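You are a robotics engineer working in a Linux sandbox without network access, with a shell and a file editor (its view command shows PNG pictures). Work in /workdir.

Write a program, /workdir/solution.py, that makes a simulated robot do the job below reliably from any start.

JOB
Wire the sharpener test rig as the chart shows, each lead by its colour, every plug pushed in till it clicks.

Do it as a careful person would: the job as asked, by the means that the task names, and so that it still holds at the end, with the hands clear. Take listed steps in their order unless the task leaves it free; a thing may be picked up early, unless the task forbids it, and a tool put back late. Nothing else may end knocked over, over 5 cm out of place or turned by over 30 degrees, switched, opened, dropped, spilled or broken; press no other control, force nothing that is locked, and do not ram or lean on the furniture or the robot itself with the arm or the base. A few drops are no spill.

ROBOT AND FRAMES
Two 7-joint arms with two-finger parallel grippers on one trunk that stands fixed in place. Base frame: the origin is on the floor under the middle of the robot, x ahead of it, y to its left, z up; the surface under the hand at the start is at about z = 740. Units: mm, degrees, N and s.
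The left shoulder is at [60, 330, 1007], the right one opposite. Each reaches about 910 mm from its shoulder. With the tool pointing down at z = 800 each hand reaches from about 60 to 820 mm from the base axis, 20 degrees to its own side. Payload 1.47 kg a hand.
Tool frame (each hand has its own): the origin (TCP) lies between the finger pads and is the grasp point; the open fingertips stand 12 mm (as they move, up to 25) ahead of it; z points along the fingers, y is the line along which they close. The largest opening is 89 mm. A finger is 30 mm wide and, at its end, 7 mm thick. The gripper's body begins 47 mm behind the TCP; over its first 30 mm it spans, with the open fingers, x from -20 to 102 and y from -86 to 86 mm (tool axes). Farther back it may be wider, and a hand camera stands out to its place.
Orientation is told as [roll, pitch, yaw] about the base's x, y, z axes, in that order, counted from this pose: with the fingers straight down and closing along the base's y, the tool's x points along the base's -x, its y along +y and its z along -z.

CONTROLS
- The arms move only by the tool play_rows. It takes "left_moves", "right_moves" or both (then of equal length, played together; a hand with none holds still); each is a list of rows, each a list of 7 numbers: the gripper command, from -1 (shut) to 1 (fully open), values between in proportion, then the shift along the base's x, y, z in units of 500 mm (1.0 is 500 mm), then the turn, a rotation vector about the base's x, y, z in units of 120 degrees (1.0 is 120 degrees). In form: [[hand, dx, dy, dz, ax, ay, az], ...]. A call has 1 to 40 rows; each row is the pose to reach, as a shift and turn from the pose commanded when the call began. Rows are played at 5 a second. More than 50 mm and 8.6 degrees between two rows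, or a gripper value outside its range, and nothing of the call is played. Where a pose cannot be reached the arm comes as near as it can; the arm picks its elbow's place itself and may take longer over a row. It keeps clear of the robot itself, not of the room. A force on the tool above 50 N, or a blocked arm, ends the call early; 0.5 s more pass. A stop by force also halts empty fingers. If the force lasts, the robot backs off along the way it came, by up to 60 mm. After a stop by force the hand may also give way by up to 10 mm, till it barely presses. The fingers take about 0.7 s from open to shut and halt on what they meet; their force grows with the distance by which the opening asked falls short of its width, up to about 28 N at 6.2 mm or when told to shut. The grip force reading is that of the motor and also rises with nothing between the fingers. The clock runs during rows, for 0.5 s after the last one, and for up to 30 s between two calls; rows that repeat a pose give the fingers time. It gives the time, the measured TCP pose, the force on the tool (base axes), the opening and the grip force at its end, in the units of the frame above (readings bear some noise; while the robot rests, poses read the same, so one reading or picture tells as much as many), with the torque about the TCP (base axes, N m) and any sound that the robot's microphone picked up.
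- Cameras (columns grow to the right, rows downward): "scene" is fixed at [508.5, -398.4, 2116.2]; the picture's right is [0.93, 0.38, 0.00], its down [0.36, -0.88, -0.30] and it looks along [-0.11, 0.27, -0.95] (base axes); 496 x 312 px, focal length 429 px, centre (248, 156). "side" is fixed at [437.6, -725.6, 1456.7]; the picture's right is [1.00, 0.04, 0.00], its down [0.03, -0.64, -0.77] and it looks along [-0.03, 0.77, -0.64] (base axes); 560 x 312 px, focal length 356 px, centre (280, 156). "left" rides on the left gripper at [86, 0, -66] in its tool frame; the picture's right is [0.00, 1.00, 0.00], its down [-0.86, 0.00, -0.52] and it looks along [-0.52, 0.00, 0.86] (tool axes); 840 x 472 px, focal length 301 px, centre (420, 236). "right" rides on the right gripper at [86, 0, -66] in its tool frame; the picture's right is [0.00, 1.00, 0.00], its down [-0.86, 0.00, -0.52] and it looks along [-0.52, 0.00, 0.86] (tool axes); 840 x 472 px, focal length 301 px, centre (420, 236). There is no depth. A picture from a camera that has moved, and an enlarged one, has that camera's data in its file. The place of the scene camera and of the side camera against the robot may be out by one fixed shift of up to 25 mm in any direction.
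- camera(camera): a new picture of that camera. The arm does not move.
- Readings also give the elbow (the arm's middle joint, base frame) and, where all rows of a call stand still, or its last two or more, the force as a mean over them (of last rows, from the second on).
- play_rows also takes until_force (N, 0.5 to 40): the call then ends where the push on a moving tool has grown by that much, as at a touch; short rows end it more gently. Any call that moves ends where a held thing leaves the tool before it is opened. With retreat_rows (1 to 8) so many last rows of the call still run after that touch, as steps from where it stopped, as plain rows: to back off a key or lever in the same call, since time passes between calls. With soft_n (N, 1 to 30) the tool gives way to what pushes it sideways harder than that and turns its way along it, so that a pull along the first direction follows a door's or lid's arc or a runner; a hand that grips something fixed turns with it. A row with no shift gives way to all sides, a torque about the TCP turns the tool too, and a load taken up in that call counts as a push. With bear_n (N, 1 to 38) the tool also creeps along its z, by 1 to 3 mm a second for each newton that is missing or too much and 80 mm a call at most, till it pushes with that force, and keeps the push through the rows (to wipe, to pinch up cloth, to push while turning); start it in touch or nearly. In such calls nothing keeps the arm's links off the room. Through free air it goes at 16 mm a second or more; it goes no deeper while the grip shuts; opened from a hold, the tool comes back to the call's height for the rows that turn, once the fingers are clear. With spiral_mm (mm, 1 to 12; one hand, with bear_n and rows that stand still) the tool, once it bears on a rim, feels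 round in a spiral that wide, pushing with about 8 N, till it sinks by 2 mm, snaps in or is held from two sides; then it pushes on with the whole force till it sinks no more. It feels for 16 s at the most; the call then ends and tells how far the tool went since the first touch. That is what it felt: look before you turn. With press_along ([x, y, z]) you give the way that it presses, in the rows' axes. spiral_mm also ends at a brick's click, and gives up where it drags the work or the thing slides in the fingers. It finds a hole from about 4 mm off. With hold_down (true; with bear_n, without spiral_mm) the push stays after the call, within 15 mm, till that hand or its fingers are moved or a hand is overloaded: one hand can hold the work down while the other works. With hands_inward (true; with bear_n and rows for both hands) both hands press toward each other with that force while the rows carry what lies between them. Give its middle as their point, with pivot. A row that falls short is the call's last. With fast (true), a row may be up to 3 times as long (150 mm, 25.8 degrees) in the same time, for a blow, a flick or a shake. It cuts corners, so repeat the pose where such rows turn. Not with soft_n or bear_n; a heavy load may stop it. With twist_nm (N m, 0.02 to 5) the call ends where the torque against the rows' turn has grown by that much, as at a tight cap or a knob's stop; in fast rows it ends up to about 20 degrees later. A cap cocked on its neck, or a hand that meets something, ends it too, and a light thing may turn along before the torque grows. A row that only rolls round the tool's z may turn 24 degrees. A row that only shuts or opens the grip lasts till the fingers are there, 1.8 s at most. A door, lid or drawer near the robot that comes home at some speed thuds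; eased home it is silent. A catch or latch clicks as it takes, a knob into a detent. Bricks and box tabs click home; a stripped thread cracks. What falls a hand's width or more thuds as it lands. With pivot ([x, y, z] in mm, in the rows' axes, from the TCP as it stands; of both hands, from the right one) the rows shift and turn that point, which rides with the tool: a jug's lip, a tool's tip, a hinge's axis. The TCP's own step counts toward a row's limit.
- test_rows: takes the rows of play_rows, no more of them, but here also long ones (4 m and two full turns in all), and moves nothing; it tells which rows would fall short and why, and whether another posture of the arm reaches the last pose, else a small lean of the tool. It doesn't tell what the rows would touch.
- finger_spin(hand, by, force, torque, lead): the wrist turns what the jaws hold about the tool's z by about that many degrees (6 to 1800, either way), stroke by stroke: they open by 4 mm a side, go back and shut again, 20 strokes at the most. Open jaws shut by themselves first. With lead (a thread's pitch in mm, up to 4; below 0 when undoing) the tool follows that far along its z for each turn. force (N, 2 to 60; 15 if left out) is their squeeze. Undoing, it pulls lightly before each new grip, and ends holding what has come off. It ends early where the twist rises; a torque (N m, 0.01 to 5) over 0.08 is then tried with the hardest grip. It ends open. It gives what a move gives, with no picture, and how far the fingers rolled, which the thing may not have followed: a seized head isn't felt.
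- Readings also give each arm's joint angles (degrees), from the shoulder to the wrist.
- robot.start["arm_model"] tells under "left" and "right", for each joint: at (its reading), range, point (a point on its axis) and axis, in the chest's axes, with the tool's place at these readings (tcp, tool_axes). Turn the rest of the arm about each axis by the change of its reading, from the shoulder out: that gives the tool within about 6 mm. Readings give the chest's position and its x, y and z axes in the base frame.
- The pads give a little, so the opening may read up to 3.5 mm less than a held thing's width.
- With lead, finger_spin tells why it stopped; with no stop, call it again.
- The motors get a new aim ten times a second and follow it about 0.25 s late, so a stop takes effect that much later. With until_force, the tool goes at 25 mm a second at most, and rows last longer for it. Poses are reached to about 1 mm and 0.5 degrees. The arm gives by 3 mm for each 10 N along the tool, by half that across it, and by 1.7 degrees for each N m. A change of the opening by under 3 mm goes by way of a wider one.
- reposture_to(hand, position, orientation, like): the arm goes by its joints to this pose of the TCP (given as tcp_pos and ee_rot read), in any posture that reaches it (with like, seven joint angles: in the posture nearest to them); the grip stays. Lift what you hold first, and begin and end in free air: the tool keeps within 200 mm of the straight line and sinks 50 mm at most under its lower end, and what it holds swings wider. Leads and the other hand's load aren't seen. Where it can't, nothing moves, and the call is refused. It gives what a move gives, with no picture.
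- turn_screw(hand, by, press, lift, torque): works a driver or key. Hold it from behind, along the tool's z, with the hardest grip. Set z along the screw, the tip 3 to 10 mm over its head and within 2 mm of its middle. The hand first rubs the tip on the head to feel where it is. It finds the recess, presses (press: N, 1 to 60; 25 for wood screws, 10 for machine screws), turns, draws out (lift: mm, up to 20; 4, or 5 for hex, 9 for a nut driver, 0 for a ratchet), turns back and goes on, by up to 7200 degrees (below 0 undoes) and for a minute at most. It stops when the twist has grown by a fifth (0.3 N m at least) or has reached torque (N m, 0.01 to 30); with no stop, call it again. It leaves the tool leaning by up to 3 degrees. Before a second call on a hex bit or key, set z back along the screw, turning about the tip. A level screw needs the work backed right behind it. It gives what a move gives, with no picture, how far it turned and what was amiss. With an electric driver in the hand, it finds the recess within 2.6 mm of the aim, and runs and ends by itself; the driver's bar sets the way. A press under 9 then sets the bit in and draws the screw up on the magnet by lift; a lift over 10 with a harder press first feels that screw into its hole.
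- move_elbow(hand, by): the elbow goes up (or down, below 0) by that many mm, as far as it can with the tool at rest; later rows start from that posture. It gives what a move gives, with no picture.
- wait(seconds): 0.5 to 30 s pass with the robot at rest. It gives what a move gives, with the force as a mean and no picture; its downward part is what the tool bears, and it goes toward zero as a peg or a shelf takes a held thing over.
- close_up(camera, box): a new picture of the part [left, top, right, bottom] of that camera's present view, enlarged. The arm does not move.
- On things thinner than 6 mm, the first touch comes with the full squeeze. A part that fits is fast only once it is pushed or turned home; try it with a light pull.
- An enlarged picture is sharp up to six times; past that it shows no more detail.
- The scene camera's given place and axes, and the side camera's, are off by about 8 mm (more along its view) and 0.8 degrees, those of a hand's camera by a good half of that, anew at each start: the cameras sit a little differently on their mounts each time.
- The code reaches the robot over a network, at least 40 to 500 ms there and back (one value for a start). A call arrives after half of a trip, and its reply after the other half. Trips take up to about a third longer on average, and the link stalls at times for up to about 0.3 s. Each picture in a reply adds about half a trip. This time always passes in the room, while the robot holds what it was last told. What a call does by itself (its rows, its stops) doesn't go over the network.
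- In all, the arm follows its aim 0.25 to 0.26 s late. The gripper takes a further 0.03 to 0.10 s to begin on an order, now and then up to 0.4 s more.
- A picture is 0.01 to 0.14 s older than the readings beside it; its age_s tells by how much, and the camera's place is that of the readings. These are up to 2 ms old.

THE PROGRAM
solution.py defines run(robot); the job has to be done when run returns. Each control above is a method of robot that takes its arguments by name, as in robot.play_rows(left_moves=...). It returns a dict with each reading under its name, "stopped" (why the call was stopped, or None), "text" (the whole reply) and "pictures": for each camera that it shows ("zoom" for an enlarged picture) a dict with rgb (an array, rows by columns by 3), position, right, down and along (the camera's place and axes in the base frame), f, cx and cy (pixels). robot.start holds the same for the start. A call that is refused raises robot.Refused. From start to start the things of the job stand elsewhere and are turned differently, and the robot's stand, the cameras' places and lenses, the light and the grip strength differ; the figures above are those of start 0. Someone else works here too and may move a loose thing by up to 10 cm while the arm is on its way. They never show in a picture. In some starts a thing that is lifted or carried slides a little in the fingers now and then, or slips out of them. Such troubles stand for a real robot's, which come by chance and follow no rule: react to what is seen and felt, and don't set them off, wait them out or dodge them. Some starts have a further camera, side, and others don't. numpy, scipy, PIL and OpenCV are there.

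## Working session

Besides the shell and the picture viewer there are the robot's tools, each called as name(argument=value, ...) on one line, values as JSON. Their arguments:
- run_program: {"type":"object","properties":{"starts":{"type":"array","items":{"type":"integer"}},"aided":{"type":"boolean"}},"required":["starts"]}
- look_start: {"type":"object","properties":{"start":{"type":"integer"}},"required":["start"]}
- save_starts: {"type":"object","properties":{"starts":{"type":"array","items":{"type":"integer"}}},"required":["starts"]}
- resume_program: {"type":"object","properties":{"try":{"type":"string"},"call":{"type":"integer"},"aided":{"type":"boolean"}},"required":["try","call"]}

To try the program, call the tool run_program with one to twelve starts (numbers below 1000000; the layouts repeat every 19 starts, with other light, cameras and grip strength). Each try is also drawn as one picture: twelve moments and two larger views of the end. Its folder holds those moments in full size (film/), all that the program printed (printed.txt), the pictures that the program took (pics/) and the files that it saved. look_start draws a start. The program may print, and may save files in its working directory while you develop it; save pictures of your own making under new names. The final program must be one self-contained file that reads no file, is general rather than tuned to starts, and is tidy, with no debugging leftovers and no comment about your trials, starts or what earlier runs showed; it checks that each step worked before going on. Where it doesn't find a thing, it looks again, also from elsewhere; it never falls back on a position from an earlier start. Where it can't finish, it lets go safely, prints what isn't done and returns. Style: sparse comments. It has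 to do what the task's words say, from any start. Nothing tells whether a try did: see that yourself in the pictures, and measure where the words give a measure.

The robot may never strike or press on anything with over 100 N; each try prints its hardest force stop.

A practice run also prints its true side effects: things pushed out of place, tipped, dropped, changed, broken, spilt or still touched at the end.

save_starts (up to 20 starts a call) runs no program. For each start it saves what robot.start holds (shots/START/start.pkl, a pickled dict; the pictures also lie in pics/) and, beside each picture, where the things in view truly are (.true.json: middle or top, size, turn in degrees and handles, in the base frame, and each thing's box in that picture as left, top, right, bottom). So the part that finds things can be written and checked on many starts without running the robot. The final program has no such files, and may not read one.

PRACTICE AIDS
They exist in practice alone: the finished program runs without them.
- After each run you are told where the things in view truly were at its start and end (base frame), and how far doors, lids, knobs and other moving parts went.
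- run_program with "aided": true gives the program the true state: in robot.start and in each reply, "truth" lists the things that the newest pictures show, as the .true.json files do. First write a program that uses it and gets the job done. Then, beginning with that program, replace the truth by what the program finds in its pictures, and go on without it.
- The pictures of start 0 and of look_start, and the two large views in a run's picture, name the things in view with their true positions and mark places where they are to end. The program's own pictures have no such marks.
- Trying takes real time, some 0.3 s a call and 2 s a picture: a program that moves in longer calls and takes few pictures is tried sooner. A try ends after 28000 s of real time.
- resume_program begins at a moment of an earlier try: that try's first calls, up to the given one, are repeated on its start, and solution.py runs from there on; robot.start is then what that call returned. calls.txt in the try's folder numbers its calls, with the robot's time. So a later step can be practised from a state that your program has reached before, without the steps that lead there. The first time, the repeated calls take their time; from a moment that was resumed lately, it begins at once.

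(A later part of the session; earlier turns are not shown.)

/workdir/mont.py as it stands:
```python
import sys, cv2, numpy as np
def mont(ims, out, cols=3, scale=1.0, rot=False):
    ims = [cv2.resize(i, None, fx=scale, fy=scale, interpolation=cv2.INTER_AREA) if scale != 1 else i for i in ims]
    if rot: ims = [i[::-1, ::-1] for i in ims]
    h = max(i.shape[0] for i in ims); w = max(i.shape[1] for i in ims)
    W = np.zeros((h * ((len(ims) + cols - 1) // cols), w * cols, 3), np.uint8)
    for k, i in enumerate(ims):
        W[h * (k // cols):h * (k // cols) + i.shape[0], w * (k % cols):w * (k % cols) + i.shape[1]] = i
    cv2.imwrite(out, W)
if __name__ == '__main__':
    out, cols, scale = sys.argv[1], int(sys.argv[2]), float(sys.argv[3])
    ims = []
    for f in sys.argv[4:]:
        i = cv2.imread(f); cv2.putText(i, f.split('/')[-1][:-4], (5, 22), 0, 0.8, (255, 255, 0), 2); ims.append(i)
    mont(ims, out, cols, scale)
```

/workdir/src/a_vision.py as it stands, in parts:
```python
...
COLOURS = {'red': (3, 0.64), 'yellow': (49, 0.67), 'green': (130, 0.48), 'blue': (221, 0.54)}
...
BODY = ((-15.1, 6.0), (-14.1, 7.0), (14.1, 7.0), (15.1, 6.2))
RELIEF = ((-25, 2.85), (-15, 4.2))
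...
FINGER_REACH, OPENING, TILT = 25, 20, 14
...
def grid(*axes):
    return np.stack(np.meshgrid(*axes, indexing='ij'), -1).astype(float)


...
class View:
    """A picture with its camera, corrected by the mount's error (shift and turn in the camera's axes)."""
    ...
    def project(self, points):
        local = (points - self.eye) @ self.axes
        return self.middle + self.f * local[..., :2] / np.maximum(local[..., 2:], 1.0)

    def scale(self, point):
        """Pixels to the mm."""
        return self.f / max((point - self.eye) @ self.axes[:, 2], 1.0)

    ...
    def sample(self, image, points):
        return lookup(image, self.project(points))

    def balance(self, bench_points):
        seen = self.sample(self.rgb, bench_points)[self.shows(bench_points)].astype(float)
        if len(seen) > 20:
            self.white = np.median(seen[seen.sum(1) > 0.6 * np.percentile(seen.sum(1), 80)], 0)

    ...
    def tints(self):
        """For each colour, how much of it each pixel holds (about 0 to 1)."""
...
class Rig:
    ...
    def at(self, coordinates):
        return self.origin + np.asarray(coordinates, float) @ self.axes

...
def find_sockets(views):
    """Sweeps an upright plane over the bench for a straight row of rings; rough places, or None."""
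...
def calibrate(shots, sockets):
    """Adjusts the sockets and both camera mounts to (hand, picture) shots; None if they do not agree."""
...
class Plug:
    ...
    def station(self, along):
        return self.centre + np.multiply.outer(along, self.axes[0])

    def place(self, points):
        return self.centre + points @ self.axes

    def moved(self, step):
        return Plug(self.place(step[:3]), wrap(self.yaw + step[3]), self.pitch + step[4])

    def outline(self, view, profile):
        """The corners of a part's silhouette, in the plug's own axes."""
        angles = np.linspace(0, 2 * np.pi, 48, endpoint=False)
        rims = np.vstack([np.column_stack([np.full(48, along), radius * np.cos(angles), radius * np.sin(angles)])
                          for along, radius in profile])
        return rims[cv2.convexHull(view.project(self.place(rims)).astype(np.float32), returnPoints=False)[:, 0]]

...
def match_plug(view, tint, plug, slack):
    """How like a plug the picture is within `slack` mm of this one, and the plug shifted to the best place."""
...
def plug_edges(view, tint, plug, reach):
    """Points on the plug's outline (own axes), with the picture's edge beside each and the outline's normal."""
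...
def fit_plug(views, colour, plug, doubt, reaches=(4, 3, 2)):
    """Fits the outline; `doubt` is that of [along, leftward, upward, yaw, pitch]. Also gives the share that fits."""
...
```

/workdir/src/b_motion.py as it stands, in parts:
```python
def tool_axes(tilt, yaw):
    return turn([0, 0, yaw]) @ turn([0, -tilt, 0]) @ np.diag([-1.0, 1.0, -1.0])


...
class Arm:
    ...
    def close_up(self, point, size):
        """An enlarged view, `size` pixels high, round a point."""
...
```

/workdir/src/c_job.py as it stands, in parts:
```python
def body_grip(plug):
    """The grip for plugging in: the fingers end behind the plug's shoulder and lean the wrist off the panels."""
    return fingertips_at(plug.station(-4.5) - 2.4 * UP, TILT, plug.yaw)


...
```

```bash
cd /workdir; cat > show.py <<'E'
import pickle, sys, numpy as np
start, log = pickle.load(open(sys.argv[1]+'/log.pkl','rb'))
a,b=int(sys.argv[2]),int(sys.argv[3]); hand=sys.argv[4]
for i,(n,kw,r,t) in enumerate(log,1):
    if a<=i<=b:
        if isinstance(r,tuple): print(i,n,r); continue
        k={k:(np.round(np.array(v[-1])*[1,500,500,500,120,120,120],1).tolist(),len(v)) if 'moves' in k else v for k,v in kw.items()}
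        print(i,n,k if n!='reposture_to' else '', '|',r.get('time_s'),r.get(hand+'_tcp_pos'),r.get(hand+'_ee_rot'),'F',r.get(hand+'_wrist_force'),'M',r.get(hand+'_moment'),'w',r.get(hand+'_grip_width'),(r.get('stopped') or '')[:20],r.get('heard',''))
E
python3 show.py runs/011_start16 179 190 left; python3 show.py runs/011_start16 203 205 left;  python3 show.py runs/011_start16 270 273 left; python3 show.py runs/011_start0 234 239 left; python3 - <<'E'
import pickle
for s in (0,16,2):
    start, log = pickle.load(open(f'/workdir/runs/011_start{s}/log.pkl','rb'))
    for i,(n,kw,r,t) in enumerate(log,1):
        if n=='play_rows' and kw.get('until_force',0)>=24 or (n=='play_rows' and 'snap' in str(r.get('heard'))):
            h='left' if 'left_moves' in kw else 'right'
            print(s,i,round(kw['until_force']),r[h+'_wrist_force'],bool(r.get('stopped')),r.get('heard'), end=' ;; ')
    print()
E
```

```text
179 play_rows {'left_moves': ([-1.0, 59.3, 81.5, 36.6, -0.3, 0.1, -16.4], 12)} | 381.6 [607.6, 15.7, 805.3] [0.1, -14.0, -0.3] F [0.3, -0.3, 0.1] M [-0.02, 0.0, 0.02] w 14.1  
180 close_up {'camera': 'left', 'box': [294, 265, 543, 405]} | None None None F None M None w None  
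181 play_rows {'left_moves': ([-1.0, 18.0, -1.7, 2.2, -0.1, 1.0, 0.2], 10), 'until_force': 6} | 385.4 [620.5, 13.3, 806.8] [-0.1, -12.9, -0.1] F [-0.9, 1.3, 0.0] M [0.02, 0.01, 0.03] w 14.1 stopped in row 10 (l 
182 play_rows {'left_moves': ([-1.0, -18.9, 0.7, 0.7, 0.1, -0.1, 0.1], 3)} | 387.0 [601.7, 13.8, 808.3] [-0.1, -12.9, -0.2] F [0.0, -0.3, -0.4] M [0.0, -0.02, -0.01] w 14.1  
183 close_up {'camera': 'left', 'box': [294, 265, 543, 405]} | None None None F None M None w None  
184 play_rows {'left_moves': ([-1.0, 25.2, -0.2, -1.0, 0.1, -0.1, 0.2], 12), 'until_force': 6} | 390.9 [621.2, 13.8, 806.6] [-0.1, -13.0, 0.3] F [0.0, 0.9, -0.4] M [0.0, 0.0, 0.0] w 14.1 stopped in row 12 (l 
185 play_rows {'left_moves': ([-1.0, -18.3, -0.2, 0.7, 0.1, 0.0, -0.3], 3)} | 392.4 [601.4, 12.8, 806.9] [-0.1, -13.0, -0.3] F [-0.1, -1.2, -0.1] M [0.03, 0.0, 0.0] w 14.1  
186 close_up {'camera': 'left', 'box': [294, 265, 543, 405]} | None None None F None M None w None  
187 play_rows {'left_moves': ([-1.0, 24.8, 1.0, -2.1, 0.1, -0.0, 0.3], 12), 'until_force': 6} | 396.4 [628.5, 14.1, 806.2] [0.1, -13.5, 0.3] F [-1.7, 1.7, 2.9] M [0.02, -0.12, 0.07] w 14.1  
188 play_rows {'left_moves': ([-1.0, 23.7, -0.0, 0.0, 0.0, 0.0, 0.0], 6), 'until_force': 24} | 398.8 [639.3, 14.2, 804.5] [0.8, -12.2, 0.3] F [-0.9, 1.5, 2.0] M [0.03, 0.22, -0.02] w 13.5 stopped in row 6 (le 
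189 play_rows {'left_moves': ([-1.0, 12.0, -0.0, 0.0, 0.0, 0.0, 0.0], 6), 'until_force': np.float64(31.098790844350415)} | 400.8 [643.6, 14.2, 805.0] [0.7, -12.2, 0.2] F [-18.2, 7.4, 7.2] M [0.16, 0.3, 0.29] w 13.5  
190 play_rows {'left_moves': ([-1.0, -9.1, 0.0, -0.0, 0.0, 0.0, 0.0], 2)} | 402.1 [643.7, 14.6, 804.9] [0.2, -12.9, 0.1] F [3.2, 0.1, 0.6] M [-0.01, 0.25, 0.07] w 13.5  
203 play_rows {'left_moves': ([-1.0, 0.0, 0.0, 0.0, 0.0, 0.0, 0.0], 1)} | 424.9 [642.8, 14.0, 807.5] [0.2, -13.9, 0.9] F [-1.5, 2.8, 0.4] M [0.06, 0.03, 0.0] w 13.5  
204 play_rows {'left_moves': ([-1.0, 13.4, -0.0, 0.0, 0.0, 0.0, 0.0], 4), 'until_force': 24} | 426.5 [648.4, 13.6, 807.1] [0.6, -12.9, 0.7] F [-18.5, 7.9, 7.4] M [0.17, 0.34, 0.09] w 13.5  snap
205 play_rows {'left_moves': ([-1.0, -9.3, 0.0, -0.0, 0.0, 0.0, 0.0], 2)} | 427.8 [648.1, 14.1, 807.3] [0.1, -13.9, 0.8] F [3.5, 1.7, 0.4] M [0.04, 0.08, -0.05] w 13.5  
270 play_rows {'left_moves': ([-1.0, 22.0, 0.5, 0.6, -0.1, 1.1, -0.1], 11), 'until_force': 6} | 536.1 [628.0, 340.0, 806.1] [-0.2, -13.0, 0.1] F [0.7, -1.1, 1.3] M [-0.04, -0.05, 0.0] w 14.3  
271 play_rows {'left_moves': ([-1.0, 26.3, -0.0, 0.0, 0.0, 0.0, 0.0], 7), 'until_force': 24} | 538.4 [649.5, 339.7, 805.2] [0.0, -12.1, 0.1] F [-14.7, 2.2, 4.5] M [0.05, 0.23, 0.05] w 14.3  
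272 play_rows {'left_moves': ([-1.0, 12.0, -0.0, 0.0, 0.0, 0.0, 0.0], 6), 'until_force': np.float64(17.29823092100245)} | 540.8 [655.1, 339.9, 803.8] [0.1, -11.1, 0.2] F [-0.6, 0.9, 3.0] M [0.03, 0.1, 0.04] w 14.3 stopped in row 6 (le snap
273 play_rows {'left_moves': ([-1.0, -0.3, 0.0, -0.0, 0.0, 0.0, 0.0], 1)} | 541.9 [655.1, 339.9, 803.8] [0.1, -11.2, 0.2] F [-0.6, 0.4, 1.5] M [0.01, 0.02, 0.01] w 14.3  
234 play_rows {'left_moves': ([-1.0, 55.8, 24.0, 37.8, -0.1, 0.1, -5.7], 8)} | 400.4 [457.4, 291.1, 806.3] [-0.1, -14.0, 0.3] F [-0.1, 0.0, -0.3] M [-0.04, 0.01, 0.02] w 13.8  
235 close_up {'camera': 'left', 'box': [301, 246, 550, 386]} | None None None F None M None w None  
236 play_rows {'left_moves': ([-1.0, -63.6, -2.2, -8.0, 0.1, 0.0, -0.4], 7)} | 404.6 [393.0, 287.4, 799.6] [-0.1, -14.1, -0.2] F [0.4, -2.8, 0.5] M [-0.06, -0.03, 0.07] w 13.8  
237 play_rows {'left_moves': ([-1.0, 0.8, 1.5, -29.8, 0.1, 0.1, 0.1], 6), 'until_force': 4} | 406.6 [393.4, 287.9, 769.6] [-0.2, -14.1, -0.2] F [2.3, -3.6, 0.3] M [-0.09, -0.05, 0.13] w 13.8  
238 play_rows {'left_moves': ([-0.6, 0.0, 0.0, 0.0, 0.0, 0.0, 0.0], 1)} | 408.5 [393.9, 287.4, 769.2] [0.0, -13.9, -0.1] F [-0.3, -1.3, 0.3] M [-0.03, 0.03, 0.04] w 20.3  
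239 play_rows {'left_moves': ([-0.6, 0.0, 0.0, 230.8, 0.0, 0.0, -0.0], 7)} | 410.8 [393.0, 288.9, 999.9] [0.0, -13.8, -0.1] F [0.0, -0.3, -0.1] M [-0.02, -0.03, -0.01] w 19.2  thud
0 30 24 [-17.7, -2.6, 4.4] False None ;; 0 31 14 [-22.3, -5.2, 7.4] False snap ;; 0 50 24 [-15.1, 1.8, 4.1] False snap ;; 0 68 24 [-8.6, 1.3, 1.0] False None ;; 0 69 23 [-15.4, 2.9, 2.6] False snap ;; 0 88 24 [-9.1, -2.9, 0.1] False None ;; 0 89 23 [-27.3, -5.7, 4.0] False snap ;; 0 107 24 [-8.6, 1.1, -1.4] False None ;; 0 108 23 [-19.8, -0.4, -1.2] False snap ;; 0 131 24 [-10.6, -1.1, 0.5] False None ;; 0 132 21 [-25.5, 1.4, 6.6] False snap ;; 0 167 24 [-15.3, 6.7, 6.1] False None ;; 0 168 17 [-24.9, 11.1, 8.3] False snap ;; 0 274 24 [-12.9, -0.4, 2.9] False None ;; 0 275 19 [-2.3, -1.5, 1.4] True snap ;; 
16 31 24 [-12.6, 0.8, -0.5] False snap ;; 16 49 24 [-12.7, 0.6, 3.6] False snap ;; 16 67 24 [-9.4, 1.4, -0.7] False snap ;; 16 86 24 [-16.5, -1.9, 4.3] False None ;; 16 87 16 [-24.3, -5.4, 5.1] False snap ;; 16 106 24 [-16.2, 0.0, 3.1] False snap ;; 16 144 24 [-8.8, 0.6, 1.2] False snap ;; 16 188 24 [-0.9, 1.5, 2.0] True None ;; 16 189 31 [-18.2, 7.4, 7.2] False None ;; 16 204 24 [-18.5, 7.9, 7.4] False snap ;; 16 271 24 [-14.7, 2.2, 4.5] False None ;; 16 272 17 [-0.6, 0.9, 3.0] True snap ;; 16 293 24 [-14.8, -0.5, 3.2] False snap ;; 16 311 24 [-18.6, 0.8, 1.8] False snap ;; 
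2 64 24 [-9.8, -0.2, 0.2] False None ;; 2 65 22 [-16.6, -0.6, 2.1] False snap ;; 2 84 24 [-9.4, -1.4, 0.1] False None ;; 2 85 23 [-16.8, -1.5, 1.4] False snap ;; 2 103 24 [-12.4, -1.5, 2.4] False None ;; 2 104 20 [-15.6, 0.7, 1.9] False snap ;; 2 123 24 [-11.8, -0.4, 1.0] False None ;; 2 124 20 [-17.3, -3.5, 1.6] False snap ;; 2 479 24 [-9.5, 0.1, 1.4] False None ;; 2 480 23 [-20.1, -0.3, 7.9] False snap ;; 
```

```bash
cd /workdir; cat > t18.py <<'E'
import pickle, sys, numpy as np
exec(open('src/a_vision.py').read()); exec(open('src/b_motion.py').read()); exec(open('src/c_job.py').read())
np.set_printoptions(precision=1, suppress=True, linewidth=200)
import re
data=[]
for s,face in ((0,524),(16,675),(2,525)):
    start, log = pickle.load(open(f'runs/011_start{s}/log.pkl','rb'))
    shots=[(kw['camera'], r['pictures'][kw['camera']]) for n,kw,r,t in log[:13] if n=='camera']
    rig,mounts=calibrate(shots,find_sockets([View(p) for _,p in shots[:2]]))
    pts=rig.at(grid(np.arange(30, 290, 10), np.arange(-320, 400, 10), [0])[:, :, 0])
    white={}; last=None
    for i,(n,kw,r,t) in enumerate(log):
        if isinstance(r,tuple): continue
        if n=='camera':
            v=View(r['pictures'][kw['camera']],mounts[kw['camera']],white.get(kw['camera'])); v.balance(pts); white[kw['camera']]=v.white
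        if n=='play_rows': last=r
        if n=='close_up' and i>14:
            h=kw['camera']
            pos=np.array(last[h+'_tcp_pos']); axes=Rotation.from_euler('xyz', last[h+'_ee_rot'], degrees=True).as_matrix()@tool_axes(0,0)
            seat=None
            for j in range(i+1,min(i+6,len(log))):
                if log[j][0]=='close_up': break
                if not isinstance(log[j][2],tuple) and 'snap' in str(log[j][2].get('heard')):
                    rr=log[j+1][2]; seat=(np.array(rr[h+'_tcp_pos']),rr[h+'_ee_rot'][1],np.array(rr[h+'_wrist_force'])); break
            data.append((s,i+1,h,r['pictures']['zoom'],mounts[h],white[h],pos,axes,seat,rig.origin[0]))
pickle.dump(data,open('held.pkl','wb')); print(len(data))
E
python3 t18.py
cat > t19.py <<'E'
import pickle, sys, numpy as np
exec(open('src/a_vision.py').read()); exec(open('src/b_motion.py').read()); exec(open('src/c_job.py').read())
np.set_printoptions(precision=1, suppress=True, linewidth=200)
def fit2(views, colour, plug, doubt, reaches=(4, 3, 2)):
    def errors(step):
        trial = plug.moved(step)
        off = [(((view.project(trial.place(points)) - edges) * normals).sum(1)+step[5]*view.scale(plug.centre)) / (0.4 + 0.15 * view.scale(plug.centre))
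               for view, (points, edges, normals) in zip(views, found)]
        return np.concatenate(off + [step / np.r_[doubt,0.5]])
    step = np.zeros(6)
    for reach in reaches:
        found = [plug_edges(view, view.tints[colour], plug.moved(step), reach) for view in views]
        result = least_squares(errors, step, loss='soft_l1')
        step = result.x
    return plug.moved(step), np.count_nonzero(abs(result.fun[:-6]) < 2) / (100 * len(views)), step[5]
for s,i,h,pic,mount,white,pos,axes,seat,face in pickle.load(open('held.pkl','rb'))[:48]:
    view=View(pic,mount,white)
    offset = axes @ tool_axes(TILT, 0).T @ -body_grip(Plug(np.zeros(3), 0))[:3]
    c=pos+offset
    colour=max(COLOURS,key=lambda k: view.sample(view.tints[k],np.array([[c]]))[0,0])
    tint=view.tints[colour]
    tint[:, abs(np.arange(tint.shape[1])-view.project(c)[0])>9.5*view.scale(c)]=0
    tilt=np.degrees(np.arcsin(-axes[2,0]))
    score,plug=match_plug(view,tint,Plug(c,0,tilt-TILT),7)
    a,sa=fit_plug([view],colour,plug,np.array([3,.3,.3,.3,15]),(3,2,1.2))
    b,sb,e=fit2([view],colour,plug,np.array([3,.3,.05,.3,15]),(3,2,1.2))
    f=lambda p: f'c{(p.centre-pos)[[0,2]]} tip{(p.station(45)-pos)} p{p.pitch:4.1f}'
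    print(s,i,colour[0],f'{score:.2f} | {f(a)} {sa:.2f} | {f(b)} {sb:.2f} e{e:.2f}', '' if seat is None else f'| true tipx {face+30-seat[0][0]:.1f} z {785-seat[0][2]:.1f} Fz {seat[2][2]}')
E
python3 t19.py
```

```text
60
0 28 y 0.93 | c[ 15.7 -24.8] tip[ 60.6   0.2 -21.5] p 4.3 0.57 | c[ 10.5 -21.9] tip[ 55.4   0.3 -19.5] p 3.0 0.53 e-0.36 | true tipx 53.3 z -20.8 Fz -2.0
0 48 y 0.89 | c[ 10.9 -21.9] tip[ 55.9  -0.6 -22.1] p-0.3 0.51 | c[ 10.9 -21.9] tip[ 55.9  -0.5 -22.2] p-0.5 0.52 e0.02 | true tipx 55.3 z -21.4 Fz -2.6
0 66 g 0.95 | c[ 20.3 -26.5] tip[ 65.1  -0.8 -22.5] p 5.2 0.63 | c[ 12.4 -21.9] tip[ 57.4  -1.4 -20.8] p 1.4 0.55 e-0.30 | true tipx 54.9 z -21.5 Fz -2.8
0 86 g 0.89 | c[ 15.9 -25.3] tip[ 60.8   0.2 -22.6] p 3.4 0.53 | c[  9.8 -21.8] tip[ 54.8   0.3 -20.7] p 1.4 0.49 e-0.35 | true tipx 54.0 z -23.0 Fz -7.9
0 105 b 0.83 | c[ 15.9 -25.1] tip[ 60.7   0.2 -29.8] p-6.0 0.40 | c[ 10.1 -21.9] tip[ 54.8  -0.2 -26.9] p-6.4 0.30 e-0.25 | true tipx 53.0 z -17.3 Fz -10.5
0 129 r 0.90 | c[ 12.9 -23.1] tip[ 57.8  -1.2 -21.7] p 1.9 0.62 | c[ 10.6 -21.8] tip[ 55.6  -1.4 -21. ] p 1.0 0.59 e-0.12 | true tipx 51.7 z -19.0 Fz -6.6
0 148 r 0.83 | c[ 11.5 -22.3] tip[ 56.5  -0.7 -21.8] p 0.6 0.58 | c[ 10.8 -21.9] tip[ 55.8  -0.8 -21.4] p 0.6 0.56 e-0.10 
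0 165 b 0.90 | c[ 13.4 -24.4] tip[ 58.4   0.5 -21.9] p 3.2 0.58 | c[  9.1 -21.8] tip[ 54.1  -0.  -20.6] p 1.5 0.50 e-0.30 | true tipx 53.5 z -21.0 Fz 0.0
0 184 r 0.84 | c[ 11.5 -22.4] tip[ 56.5  -1.2 -22.5] p-0.2 0.50 | c[ 10.6 -21.9] tip[ 55.6  -1.4 -21.9] p-0.0 0.52 e-0.12 
0 201 r 0.84 | c[ 10.8 -24.6] tip[ 55.7  -0.4 -23. ] p 2.1 0.61 | c[  6.3 -21.9] tip[ 51.3  -0.7 -21.9] p-0.0 0.56 e-0.22 
0 218 r 0.85 | c[ 10.4 -23.4] tip[ 55.4  -0.5 -20.9] p 3.2 0.61 | c[  7.9 -21.9] tip[ 52.8  -0.7 -19.9] p 2.5 0.59 e-0.19 
0 235 r 0.84 | c[ 10.8 -23.5] tip[ 55.8  -0.7 -21. ] p 3.2 0.61 | c[  8.2 -21.9] tip[ 53.2  -0.9 -20.1] p 2.2 0.60 e-0.21 
0 252 r 0.85 | c[ 12.1 -22.5] tip[ 57.1  -0.4 -20.6] p 2.5 0.58 | c[ 11.1 -21.8] tip[ 56.   -0.5 -20.1] p 2.2 0.55 e-0.11 
0 269 r 0.85 | c[  8.2 -23.3] tip[ 53.1  -0.3 -20.6] p 3.4 0.63 | c[  5.9 -21.8] tip[ 50.9  -0.4 -19.7] p 2.8 0.61 e-0.19 
0 272 r 0.85 | c[  8.5 -23.6] tip[ 53.5  -0.7 -21.3] p 3.0 0.64 | c[  6. -22.] tip[ 51.   -0.9 -20.2] p 2.3 0.64 e-0.21 | true tipx 50.1 z -20.3 Fz -3.2
16 29 y 0.89 | c[ 10.5 -22.9] tip[ 55.5  -0.3 -22.8] p 0.1 0.48 | c[  8.4 -21.9] tip[ 53.4  -0.3 -21.6] p 0.3 0.45 e-0.23 | true tipx 53.8 z -20.8 Fz -2.8
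16 47 y 0.86 | c[ 14.1 -23.6] tip[ 59.1  -0.8 -22.7] p 1.2 0.47 | c[ 10.7 -21.9] tip[ 55.7  -0.8 -21.2] p 0.9 0.43 e-0.30 | true tipx 56.2 z -20.6 Fz -2.3
16 65 g 0.88 | c[ 13.8 -25.7] tip[ 58.8  -1.  -24.3] p 1.8 0.55 | c[  6.3 -21.8] tip[ 51.3  -0.9 -22.1] p-0.3 0.47 e-0.38 | true tipx 54.5 z -22.2 Fz -3.7
16 84 g 0.83 | c[ 17.1 -25.8] tip[ 62.1  -0.9 -23.3] p 3.2 0.45 | c[ 10.5 -21.8] tip[ 55.4  -1.2 -20.6] p 1.6 0.45 e-0.39 | true tipx 53.4 z -18.9 Fz -7.5
16 104 r 0.89 | c[ 11.7 -24.2] tip[ 56.7  -1.  -23.9] p 0.4 0.49 | c[  7.3 -21.8] tip[ 52.3  -0.9 -22. ] p-0.2 0.49 e-0.39 | true tipx 55.5 z -23.2 Fz -3.3
16 142 b 0.84 | c[ 13.9 -24.6] tip[ 58.9  -1.2 -23.7] p 1.2 0.42 | c[  9.3 -21.9] tip[ 54.3  -1.4 -21. ] p 1.1 0.40 e-0.43 | true tipx 54.8 z -21.4 Fz -2.8
16 180 b 0.88 | c[ 15.1 -24.5] tip[ 60.1  -0.5 -22.8] p 2.2 0.49 | c[ 10.  -21.9] tip[ 55.   -0.6 -21.1] p 1.0 0.47 e-0.34 
16 183 b 0.86 | c[ 12.8 -23.6] tip[ 57.8  -0.1 -23.7] p-0.1 0.44 | c[  9.8 -22. ] tip[ 54.8  -0.2 -21.7] p 0.4 0.41 e-0.34 
16 186 b 0.87 | c[ 14.3 -24. ] tip[ 59.3  -0.4 -23.1] p 1.2 0.43 | c[ 10.7 -22. ] tip[ 55.7  -0.5 -21.5] p 0.7 0.45 e-0.29 
16 269 y 0.86 | c[ 12.1 -24. ] tip[ 57.1  -0.8 -21.9] p 2.7 0.46 | c[  7.9 -21.8] tip[ 52.9  -0.8 -20.1] p 2.2 0.47 e-0.36 | true tipx 49.7 z -18.8 Fz 1.5
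16 288 r 0.91 | c[ 12.1 -23.4] tip[ 57.1  -1.1 -21.8] p 2.0 0.45 | c[  9.1 -21.8] tip[ 54.1  -1.1 -20.2] p 2.0 0.40 e-0.32 
16 291 r 0.91 | c[ 11.  -23.2] tip[ 56.   -1.4 -23.1] p 0.2 0.46 | c[  8.6 -22. ] tip[ 53.6  -1.4 -21.5] p 0.6 0.45 e-0.28 | true tipx 54.3 z -21.6 Fz -3.2
16 309 r 0.87 | c[ 11.2 -22.4] tip[ 56.2  -0.1 -22. ] p 0.5 0.48 | c[ 10.1 -21.8] tip[ 55.1  -0.2 -21.2] p 0.9 0.51 e-0.17 | true tipx 55.2 z -21.6 Fz -5.9
2 28 b 0.91 | c[ 15.5 -23.4] tip[ 60.5   0.7 -21.3] p 2.8 0.52 | c[ 12.5 -21.9] tip[ 57.5   0.2 -20.1] p 2.3 0.48 e-0.16 
2 45 b 0.92 | c[ 17.2 -25.7] tip[ 62.   -0.9 -21.4] p 5.4 0.51 | c[ 10.2 -21.9] tip[ 55.1  -1.4 -19.8] p 2.7 0.50 e-0.32 
2 62 b 0.91 | c[ 17.6 -25.9] tip[ 62.4   0.4 -21.6] p 5.6 0.55 | c[ 10.2 -21.8] tip[ 55.1   0.1 -19.8] p 2.6 0.52 e-0.32 | true tipx 51.2 z -19.1 Fz -4.6
2 82 r 0.95 | c[ 18.5 -26.8] tip[ 63.2  -3.  -22. ] p 6.2 0.64 | c[  9.3 -21.8] tip[ 54.1  -3.2 -18.1] p 4.8 0.57 e-0.45 | true tipx 53.2 z -21.4 Fz -3.6
2 101 r 0.94 | c[ 20.4 -26.8] tip[ 65.1  -2.7 -21.7] p 6.5 0.54 | c[ 11.1 -21.8] tip[ 56.   -2.8 -18.2] p 4.6 0.48 e-0.41 | true tipx 55.7 z -21.9 Fz -3.8
2 121 g 0.95 | c[ 16.3 -27.5] tip[ 61.   -0.1 -22.8] p 6.1 0.61 | c[  6.3 -21.9] tip[ 51.2  -0.4 -19.6] p 2.9 0.51 e-0.55 | true tipx 51.7 z -22.2 Fz -3.6
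2 141 b 0.89 | c[ 22.2 -29.2] tip[ 66.6  -2.1 -21.6] p 9.7 0.56 | c[  9.2 -21.8] tip[ 53.5  -2.3 -14.2] p 9.8 0.31 e-0.52 
2 158 b 0.88 | c[ 18.8 -26.4] tip[ 63.7  -0.8 -23. ] p 4.3 0.51 | c[ 10.3 -21.9] tip[ 55.1  -1.5 -17.8] p 5.2 0.30 e-0.40 
2 175 b 0.88 | c[ 17.1 -25.4] tip[ 62.1  -1.5 -23.5] p 2.5 0.49 | c[  9.8 -21.8] tip[ 54.7  -1.3 -18.8] p 3.9 0.31 e-0.47 
2 198 y 0.83 | c[ 22.8 -27.9] tip[ 65.3  -4.1 -13.1] p19.2 0.68 | c[ 12.4 -21.8] tip[55.2 -3.4 -7.9] p18.0 0.61 e-0.46 
2 215 y 0.83 | c[ 27.6 -27.4] tip[ 71.   -3.3 -15.4] p15.4 0.50 | c[ 15.4 -21.8] tip[ 59.3  -3.3 -11.6] p13.1 0.45 e-0.52 
2 232 y 0.89 | c[ 20.2 -26.1] tip[ 63.4  -2.4 -13.7] p16.0 0.63 | c[ 11.6 -21.8] tip[ 55.3  -2.1 -11. ] p13.9 0.58 e-0.45 
2 249 y 0.88 | c[ 18.9 -26.5] tip[ 62.2  -2.8 -14.1] p16.1 0.65 | c[  9.6 -21.8] tip[ 53.4  -2.1 -11.4] p13.3 0.58 e-0.48 
2 266 y 0.91 | c[ 21.2 -27.1] tip[ 65.2  -3.  -18. ] p11.7 0.62 | c[ 11.  -21.8] tip[ 55.4  -3.  -14.5] p 9.2 0.56 e-0.47 
2 284 y 0.87 | c[ 15.1 -22.5] tip[ 59.7   0.1 -15.9] p 8.4 0.50 | c[ 13.9 -21.8] tip[ 58.5   0.2 -15.6] p 7.9 0.45 e-0.11 
2 287 y 0.84 | c[ 18.6 -22.1] tip[ 63.4   0.9 -18.2] p 5.0 0.49 | c[ 18.6 -21.9] tip[ 63.5   0.9 -18.4] p 4.5 0.49 e-0.05 
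2 309 b 0.88 | c[ 19.7 -26.3] tip[ 64.6  -1.4 -23.4] p 3.7 0.51 | c[ 11.8 -21.9] tip[ 56.5  -2.6 -16.6] p 6.7 0.33 e-0.43 
2 347 b 0.88 | c[ 19.1 -26.8] tip[ 64.   -1.8 -23.3] p 4.5 0.50 | c[  9.6 -21.9] tip[ 54.4  -2.  -18.4] p 4.5 0.32 e-0.47 
2 385 b 0.89 | c[ 23.2 -28.8] tip[ 67.6  -2.7 -21.6] p 9.2 0.51 | c[ 10.8 -21.9] tip[ 55.3  -2.8 -15. ] p 8.8 0.33 e-0.51 
2 402 b 0.88 | c[ 19.5 -26.7] tip[ 64.3  -1.7 -22.3] p 5.5 0.52 | c[ 11.3 -21.9] tip[ 55.8  -2.7 -15.6] p 8.1 0.31 e-0.40 
```

```bash
cd /workdir; cat > t20.py <<'E'
import pickle, sys, numpy as np
exec(open('src/a_vision.py').read()); exec(open('src/b_motion.py').read()); exec(open('src/c_job.py').read())
from mont import mont
ims=[]
for s,i,h,pic,mount,white,pos,axes,seat,face in pickle.load(open('held.pkl','rb')):
    if (s,i) not in ((2,82),(2,101),(2,62),(2,198),(0,105),(2,141)): continue
    view=View(pic,mount,white)
    offset = axes @ tool_axes(TILT, 0).T @ -body_grip(Plug(np.zeros(3), 0))[:3]
    im=cv2.cvtColor(pic['rgb'],cv2.COLOR_RGB2BGR).copy()
    p=Plug(pos+offset,np.degrees(np.arctan2(-axes[1,0],-axes[0,0])),0)
    for prof in (BODY,RELIEF,((15,3),(45,3))):
        cv2.polylines(im,[np.round(view.project(p.place(p.outline(view,prof)))).astype(np.int32)],True,(255,255,255),1)
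    cv2.putText(im,f'{s} {i} {h} {np.round(mount,1)}',(5,460),0,0.7,(0,255,255),2)
    ims.append(im)
mont(ims,'v/a.png',3,0.62)
E
python3 t20.py
```

```text
(no output)
```

View /workdir/v/a.png

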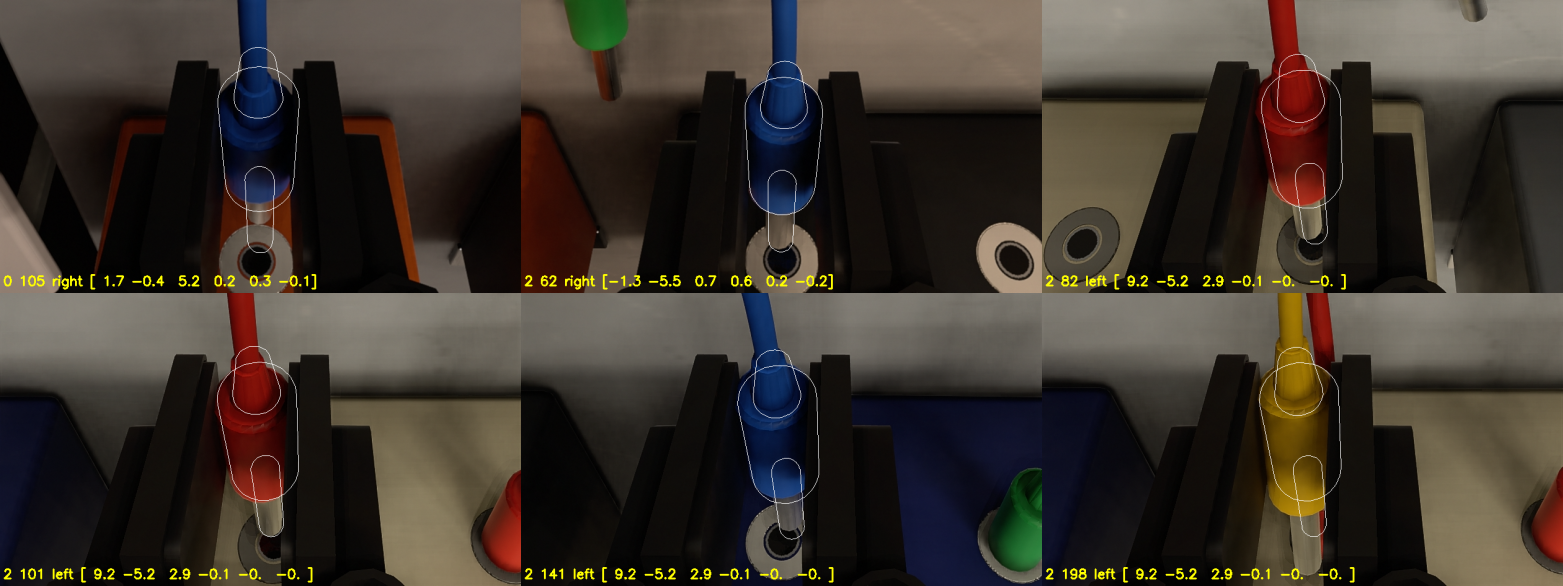

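```bash
cd /workdir; grep -l spiral exp*.py runs/*/solution.py; cat > t19.py <<'E'
import pickle, sys, numpy as np
exec(open('src/a_vision.py').read()); exec(open('src/b_motion.py').read()); exec(open('src/c_job.py').read())
np.set_printoptions(precision=1, suppress=True, linewidth=200)
def fit3(view, tint, plug, bias=-0.25, lim=0.75):
    def errors(step):
        trial = plug.moved(np.array([step[0],0,0,0,step[1]]))
        off = (((view.project(trial.place(points)) - edges) * normals).sum(1)/view.scale(plug.centre)+bias) / 0.3
        return np.r_[off, step/[10,15]]
    step=np.zeros(2)
    for reach in (3,2,1.2):
        points,edges,normals=plug_edges(view,tint,plug.moved(np.array([step[0],0,0,0,step[1]])),reach)
        k=abs(normals[:,0])<lim
        points,edges,normals=points[k],edges[k],normals[k]
        result=least_squares(errors,step,loss='soft_l1'); step=result.x
    good=abs(result.fun[:-2])<2
    return plug.moved(np.array([step[0],0,0,0,step[1]])), np.count_nonzero(good&(normals[:,1]>0)), np.count_nonzero(good&(normals[:,1]<0))
for s,i,h,pic,mount,white,pos,axes,seat,face in pickle.load(open('held.pkl','rb'))[:48]:
    view=View(pic,mount,white)
    offset = axes @ tool_axes(TILT, 0).T @ -body_grip(Plug(np.zeros(3), 0))[:3]
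    c=pos+offset; yaw=np.degrees(np.arctan2(-axes[1,0],-axes[0,0]))
    colour=max(COLOURS,key=lambda k: view.sample(view.tints[k],np.array([[c]]))[0,0])
    tint=view.tints[colour]
    tint[:, abs(np.arange(tint.shape[1])-view.project(c)[0])>9.5*view.scale(c)]=0
    tilt=np.degrees(np.arcsin(-axes[2,0]))
    nominal=Plug(c,yaw,tilt-TILT)
    score,plug=match_plug(view,tint,nominal,7)
    plug=Plug(nominal.station((plug.centre-c)@nominal.axes[0]),yaw,tilt-TILT)
    out=''
    for bias,lim in ((0,0.75),(-0.25,0.75),(-0.1,0.9)):
        b,n1,n2=fit3(view,tint,plug,bias,lim)
        out+=f'| tip{(b.station(45)-pos)[[0,2]]} p{b.pitch:4.1f} {n1} {n2} '
    print(s,i,colour[0],f'{score:.2f}',out, '' if seat is None else f'| true {face+30-seat[0][0]:.1f} z {785-seat[0][2]+seat[2][2]*0.3:.1f}')
E
python3 t19.py
```

```text
0 28 y 0.93 | tip[ 55.5 -21.3] p 0.7 11 10 | tip[ 55.2 -19.7] p 2.8 12 8 | tip[ 55.5 -20.8] p 1.4 14 13  | true 53.3 z -21.4
0 48 y 0.89 | tip[ 56.1 -22.6] p-0.9 11 8 | tip[ 56.  -21.3] p 0.7 12 7 | tip[ 55.9 -21.7] p 0.1 13 13  | true 55.3 z -22.2
0 66 g 0.95 | tip[ 57.5 -22.5] p-0.9 12 7 | tip[ 57.2 -20.8] p 1.3 12 8 | tip[ 57.6 -22.1] p-0.3 14 11  | true 54.9 z -22.3
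0 86 g 0.89 | tip[ 55.  -22.5] p-0.9 11 7 | tip[ 54.8 -21.2] p 0.8 11 8 | tip[ 55.1 -22.3] p-0.6 14 12  | true 54.0 z -25.4
0 105 b 0.84 | tip[ 54.3 -27.5] p-7.2 11 3 | tip[ 54.2 -26. ] p-5.3 11 4 | tip[ 53.9 -26.3] p-5.6 12 4  | true 53.0 z -20.4
0 129 r 0.91 | tip[ 56.  -22.9] p-1.4 9 7 | tip[ 55.7 -21.1] p 0.9 9 9 | tip[ 56.1 -22. ] p-0.3 9 7  | true 51.7 z -21.0
0 148 r 0.84 | tip[ 55.9 -22.2] p-0.4 11 11 | tip[ 55.9 -21.1] p 0.9 11 10 | tip[ 55.9 -21.6] p 0.3 12 12  
0 165 b 0.90 | tip[ 54.3 -22.5] p-0.8 12 10 | tip[ 54.2 -21.1] p 0.9 11 9 | tip[ 54.4 -22. ] p-0.2 13 14  | true 53.5 z -21.0
0 184 r 0.84 | tip[ 56.  -23.5] p-2.0 10 7 | tip[ 55.9 -22.3] p-0.5 10 7 | tip[ 56.  -22.7] p-1.1 10 8  
0 201 r 0.85 | tip[ 51.4 -23.1] p-1.5 11 11 | tip[ 51.4 -22. ] p-0.2 11 10 | tip[ 51.4 -22.7] p-1.0 12 14  
0 218 r 0.84 | tip[ 53.  -21.1] p 1.0 12 11 | tip[ 52.9 -19.8] p 2.6 12 10 | tip[ 53.  -20.6] p 1.6 13 14  
0 235 r 0.84 | tip[ 53.4 -21.9] p-0.1 11 9 | tip[ 53.4 -20.5] p 1.7 11 9 | tip[ 53.5 -21.4] p 0.6 12 11  
0 252 r 0.84 | tip[ 56.  -20.6] p 1.6 11 11 | tip[ 55.9 -19.4] p 3.2 12 9 | tip[ 56.  -20.2] p 2.1 13 14  
0 269 r 0.85 | tip[ 51.  -20.8] p 1.3 11 9 | tip[ 50.7 -19.2] p 3.4 12 11 | tip[ 50.9 -20.1] p 2.2 13 14  
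0 272 r 0.84 | tip[ 51.3 -22. ] p 0.0 11 11 | tip[ 51.3 -20.8] p 1.5 12 8 | tip[ 51.4 -21.5] p 0.6 13 9  | true 50.1 z -21.3
16 29 y 0.89 | tip[ 53.7 -23.4] p-1.9 11 7 | tip[ 53.8 -22.3] p-0.6 11 7 | tip[ 53.8 -23.1] p-1.6 13 7  | true 53.8 z -21.6
16 47 y 0.86 | tip[ 55.8 -22.9] p-1.3 11 7 | tip[ 55.7 -21.6] p 0.4 11 8 | tip[ 55.9 -22.5] p-0.8 14 8  | true 56.2 z -21.3
16 65 g 0.88 | tip[ 51.6 -24.8] p-3.8 9 6 | tip[ 51.6 -23.5] p-2.1 9 7 | tip[ 51.7 -24.2] p-3.0 10 6  | true 54.5 z -23.3
16 84 g 0.83 | tip[ 56.  -24.9] p-3.9 8 2 | tip[ 56.3 -23.2] p-1.7 8 2 | tip[ 56.1 -23.7] p-2.4 7 2  | true 53.4 z -21.1
16 104 r 0.89 | tip[ 52.3 -24. ] p-2.7 11 9 | tip[ 52.6 -23.4] p-2.0 10 8 | tip[ 52.6 -23.9] p-2.6 13 9  | true 55.5 z -24.2
16 142 b 0.84 | tip[ 55.3 -25.8] p-5.0 8 3 | tip[ 55.5 -24.9] p-3.8 9 3 | tip[ 55.5 -24.4] p-3.2 9 3  | true 54.8 z -22.2
16 180 b 0.87 | tip[ 55.3 -23.3] p-1.8 11 9 | tip[ 55.2 -22. ] p-0.1 11 8 | tip[ 54.8 -21.9] p-0.1 13 8  
16 183 b 0.86 | tip[ 55.  -23.7] p-2.1 11 7 | tip[ 54.9 -22.4] p-0.5 11 6 | tip[ 55.  -23.2] p-1.5 13 13  
16 186 b 0.87 | tip[ 55.9 -23.3] p-1.6 11 8 | tip[ 55.7 -22. ] p 0.1 11 8 | tip[ 55.9 -22.7] p-0.8 14 12  
16 269 y 0.86 | tip[ 53.7 -23.3] p-1.8 12 7 | tip[ 53.7 -22.1] p-0.4 10 8 | tip[ 53.8 -22.8] p-1.2 13 7  | true 49.7 z -18.3
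16 288 r 0.91 | tip[ 54.7 -22.8] p-1.2 10 5 | tip[ 54.5 -21.6] p 0.3 10 6 | tip[ 54.5 -22.1] p-0.4 11 8  
16 291 r 0.91 | tip[ 54.2 -23.8] p-2.3 9 5 | tip[ 54.2 -23. ] p-1.2 9 6 | tip[ 54.5 -23.8] p-2.3 11 6  | true 54.3 z -22.6
16 309 r 0.87 | tip[ 55.2 -22. ] p-0.2 11 7 | tip[ 55.1 -20.8] p 1.3 12 8 | tip[ 55.1 -21.4] p 0.5 14 14  | true 55.2 z -23.4
2 28 b 0.91 | tip[ 57.5 -21.2] p 0.9 11 7 | tip[ 57.3 -19.6] p 2.9 10 8 | tip[ 57.6 -20.9] p 1.2 12 13  
2 45 b 0.91 | tip[ 55.5 -22. ] p-0.1 6 8 | tip[ 55.3 -20.4] p 1.9 8 8 | tip[ 55.5 -21.4] p 0.6 7 14  
2 62 b 0.91 | tip[ 55.1 -21.1] p 0.9 11 8 | tip[ 55.  -19.9] p 2.5 12 9 | tip[ 55.3 -21.2] p 0.9 14 14  | true 51.2 z -20.5
2 82 r 0.95 | tip[ 55.  -23.7] p-2.4 8 8 | tip[ 55.  -22.2] p-0.4 8 6 | tip[ 55.1 -22.9] p-1.3 8 7  | true 53.2 z -22.5
2 101 r 0.95 | tip[ 57.1 -22.8] p-1.2 10 8 | tip[ 57.  -21.6] p 0.3 10 8 | tip[ 57.1 -22.3] p-0.6 13 8  | true 55.7 z -23.0
2 121 g 0.94 | tip[ 51.5 -22.9] p-1.3 11 10 | tip[ 51.4 -21.6] p 0.4 11 10 | tip[ 51.6 -22.7] p-1.0 15 14  | true 51.7 z -23.3
2 141 b 0.90 | tip[ 54.  -23.8] p-2.4 6 9 | tip[ 54.  -22.6] p-1.0 7 8 | tip[ 53.9 -23.3] p-1.9 6 14  
2 158 b 0.88 | tip[ 55.6 -23.7] p-2.3 7 8 | tip[ 55.5 -22.4] p-0.7 7 10 | tip[ 55.5 -23.3] p-1.9 7 14  
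2 175 b 0.88 | tip[ 55.2 -24.1] p-2.9 6 8 | tip[ 55.  -22.3] p-0.6 6 7 | tip[ 55.2 -23.8] p-2.5 6 15  
2 198 y 0.84 | tip[ 55.6 -20.3] p 1.9 1 6 | tip[ 55.1 -17.6] p 5.3 1 5 | tip[ 54.5 -21.2] p 0.7 1 10  
2 215 y 0.83 | tip[ 61.1 -17.4] p 5.4 5 2 | tip[ 60.9 -16. ] p 7.3 7 1 | tip[ 61.1 -16.9] p 6.1 6 3  
2 232 y 0.88 | tip[ 57.6 -16.5] p 6.7 9 7 | tip[ 57.6 -15.4] p 8.1 9 7 | tip[ 57.7 -15.9] p 7.5 9 7  
2 249 y 0.89 | tip[ 55.2 -16.7] p 6.5 9 8 | tip[ 55.  -15.5] p 8.0 10 7 | tip[ 55.2 -16.2] p 7.1 10 8  
2 266 y 0.91 | tip[ 57.  -20.4] p 1.8 9 7 | tip[ 56.9 -19.2] p 3.2 8 7 | tip[ 57.2 -20.1] p 2.1 9 8  
2 284 y 0.87 | tip[ 59.1 -17.2] p 5.8 11 0 | tip[ 58.8 -15.7] p 7.8 11 0 | tip[ 58.  -15.1] p 8.5 15 4  
2 287 y 0.84 | tip[ 61.8 -16.3] p 7.3 11 0 | tip[ 59.6 -12.2] p12.5 11 1 | tip[ 63.7 -18.4] p 4.5 14 3  
2 309 b 0.88 | tip[ 56.6 -24.8] p-3.7 6 9 | tip[ 56.7 -23.6] p-2.1 6 8 | tip[ 56.5 -24.5] p-3.3 5 12  
2 347 b 0.88 | tip[ 55.1 -24.1] p-2.8 6 7 | tip[ 54.6 -22. ] p-0.2 6 8 | tip[ 55.  -23.7] p-2.3 6 13  
2 385 b 0.89 | tip[ 55.6 -23.6] p-2.2 7 9 | tip[ 55.7 -22.6] p-1.0 7 7 | tip[ 55.7 -23.4] p-2.0 7 9  
2 402 b 0.88 | tip[ 56.1 -23.8] p-2.5 7 8 | tip[ 56.1 -22.8] p-1.2 5 8 | tip[ 56.  -23.5] p-2.1 7 10  
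```

```bash
cd /workdir; cat > solution.py <<'E'
import numpy as np
def run(robot):
    r = robot.start
    def show(tag, r):
        print(tag, r.get('time_s'), r['right_tcp_pos'], r['right_ee_rot'], 'F', r['right_wrist_force'], 'w', r['right_grip_width'], r.get('heard'), r.get('stopped'),
              {k: v for k, v in r.items() if k not in ('text','pictures','stopped','heard','time_s') and not k.startswith(('left_', 'right_', 'chest'))})
    def go(p, n=4, **k):
        nonlocal r
        d = (np.array(p) - r['right_tcp_pos']) / 500
        r = robot.play_rows(right_moves=[[-1, *(d * (i + 1) / n), 0, 0, 0] for i in range(n)], **k)
    mouth = np.array([470., -30, 806.7])
    for dy, dz in ((0, 0), (4, 0), (0, -4.5), (0, 4.5), (-4, 4)):
        go(mouth + [-4, dy, dz]); show('before', r)
        r = robot.play_rows(right_moves=[[-1, 0, 0, 0, 0, 0, 0]] * 5, bear_n=9, spiral_mm=6, press_along=[1, 0, 0]); show(f'spiral {dy} {dz}', r)
        go([456, r['right_tcp_pos'][1], r['right_tcp_pos'][2]], 8); show('back', r)
        robot.close_up(camera='right', box=[294, 265, 543, 405])
    go(mouth + [-4, 0, 0])
    r = robot.play_rows(right_moves=[[-1, 0, 0, 0, 0, 0, 0]] * 5, bear_n=26, spiral_mm=6, press_along=[1, 0, 0]); show('full', r)
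    for k in range(22):
        r = robot.play_rows(right_moves=[[-1, -1.5 / 500, 0, 0, 0, 0, 0]] * 2); show('pull', r)
        if r.get('heard'): break
E
```

```text
(no output)
```

resume_program(try="011_start0", call=27)

```text
start 0: the program ran to its end; ended at 129 s after 44 calls; force stops 0; side effects: none; picture: runs/012_start0/film.png
truly, at the start (base frame, mm): red lead middle [366.0, -48.0, 743.0]; red plug middle [464.0, 25.0, 747.0], turned -80.0 degrees; red plug middle [484.0, -83.0, 747.0], turned -80.0 degrees; yellow lead middle [331.0, 145.0, 743.0]; yellow plug middle [386.0, 254.0, 747.0], turned -54.0 degrees; yellow plug middle [451.0, 165.0, 747.0], turned -54.0 degrees; green lead middle [311.0, -200.0, 744.0]; green plug middle [435.0, -206.0, 747.0], turned -115.0 degrees; green plug middle [380.0, -299.0, 747.0], turned -120.0 degrees; blue lead middle [317.0, -124.0, 746.0]; blue plug middle [399.0, -34.0, 747.0], turned -68.0 degrees; blue plug middle [439.0, -136.0, 747.0], turned -70.0 degrees
truly, at the end (base frame, mm): red lead middle [366.0, -48.0, 743.0]; red plug middle [464.0, 25.0, 747.0], turned -80.0 degrees; red plug middle [484.0, -83.0, 747.0], turned -80.0 degrees; yellow lead middle [372.0, 44.0, 753.0]; yellow plug middle [382.0, 210.0, 747.0], turned -20.0 degrees; yellow plug middle [508.0, -30.0, 785.0], turned -90.0 degrees; green lead middle [311.0, -200.0, 744.0]; green plug middle [435.0, -206.0, 747.0], turned -115.0 degrees; green plug middle [380.0, -299.0, 747.0], turned -120.0 degrees; blue lead middle [317.0, -124.0, 746.0]; blue plug middle [399.0, -34.0, 747.0], turned -68.0 degrees; blue plug middle [439.0, -136.0, 747.0], turned -70.0 degrees; wiring chart middle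 [804.0, -17.0, 873.0], turned -77.0 degrees
.0, -40.0]}
pull 111.5 [487.1, -32.1, 816.2] [-2.0, -8.5, -1.0] F [-0.1, -0.1, 0.4] w 0.0 None None {"right joints allow a turn about the tool's z of": [360.0, -40.0]}
pull 112.7 [486.0, -32.3, 816.0] [-2.0, -8.5, -1.0] F [-0.4, -0.3, -0.4] w 0.0 None None {"right joints allow a turn about the tool's z of": [360.0, -40.0]}
pull 113.8 [484.9, -31.8, 816.0] [-2.0, -8.5, -1.0] F [0.0, 0.6, 0.5] w 0.0 None None {"right joints allow a turn about the tool's z of": [360.0, -40.0]}
pull 115.0 [483.0, -31.5, 816.1] [-2.0, -8.5, -1.0] F [0.0, -0.1, -0.6] w 0.0 None None {"right joints allow a turn about the tool's z of": [360.0, -40.0]}
pull 116.2 [481.7, -32.2, 815.9] [-2.0, -8.5, -1.0] F [-0.4, 0.0, 0.6] w 0.0 None None {"right joints allow a turn about the tool's z of": [360.0, -40.0]}
pull 117.3 [479.6, -32.0, 816.1] [-2.0, -8.5, -1.0] F [0.3, -0.1, -0.2] w 0.0 None None {"right joints allow a turn about the tool's z of": [360.0, -40.0]}
pull 118.5 [478.8, -32.3, 816.0] [-2.0, -8.5, -1.0] F [-0.6, -0.1, 0.7] w 0.0 None None {"right joints allow a turn about the tool's z of": [360.0, -40.0]}
pull 119.7 [476.7, -32.3, 816.3] [-2.0, -8.5, -1.0] F [0.2, 1.1, -1.5] w 0.0 None None {"right joints allow a turn about the tool's z of": [360.0, -40.0]}
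pull 120.8 [475.7, -32.4, 816.3] [-2.0, -8.5, -1.0] F [-0.1, 0.9, 0.8] w 0.0 None None {"right joints allow a turn about the tool's z of": [360.0, -40.0]}
pull 122.0 [473.7, -31.7, 816.2] [-2.0, -8.5, -1.0] F [0.4, -0.2, -1.0] w 0.0 None None {"right joints allow a turn about the tool's z of": [360.0, -40.0]}
pull 123.2 [472.8, -32.4, 816.2] [-2.0, -8.5, -1.0] F [-0.4, -1.3, 1.3] w 0.0 None None {"right joints allow a turn about the tool's z of": [350.0, -40.0]}
pull 124.3 [471.1, -31.6, 815.9] [-2.0, -8.5, -1.0] F [0.0, 0.1, 0.3] w 0.0 None None {"right joints allow a turn about the tool's z of": [350.0, -40.0]}
pull 125.5 [469.5, -32.5, 815.7] [-2.0, -8.5, -1.0] F [-1.1, 0.0, 0.0] w 0.0 None None {"right joints allow a turn about the tool's z of": [350.0, -40.0]}
pull 126.6 [468.4, -31.9, 816.0] [-2.0, -8.5, -1.0] F [-0.5, 0.8, 1.0] w 0.0 None None {"right joints allow a turn about the tool's z of": [350.0, -40.0]}
pull 127.8 [466.4, -31.6, 815.8] [-2.0, -8.5, -1.0] F [0.1, -0.1, -0.3] w 0.0 None None {"right joints allow a turn about the tool's z of": [350.0, -40.0]}
pull 129.0 [464.6, -32.3, 816.2] [-2.0, -8.5, -1.0] F [-0.1, 1.0, -0.1] w 0.0 None None {"right joints allow a turn about the tool's z of": [350.0, -40.0]}
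```

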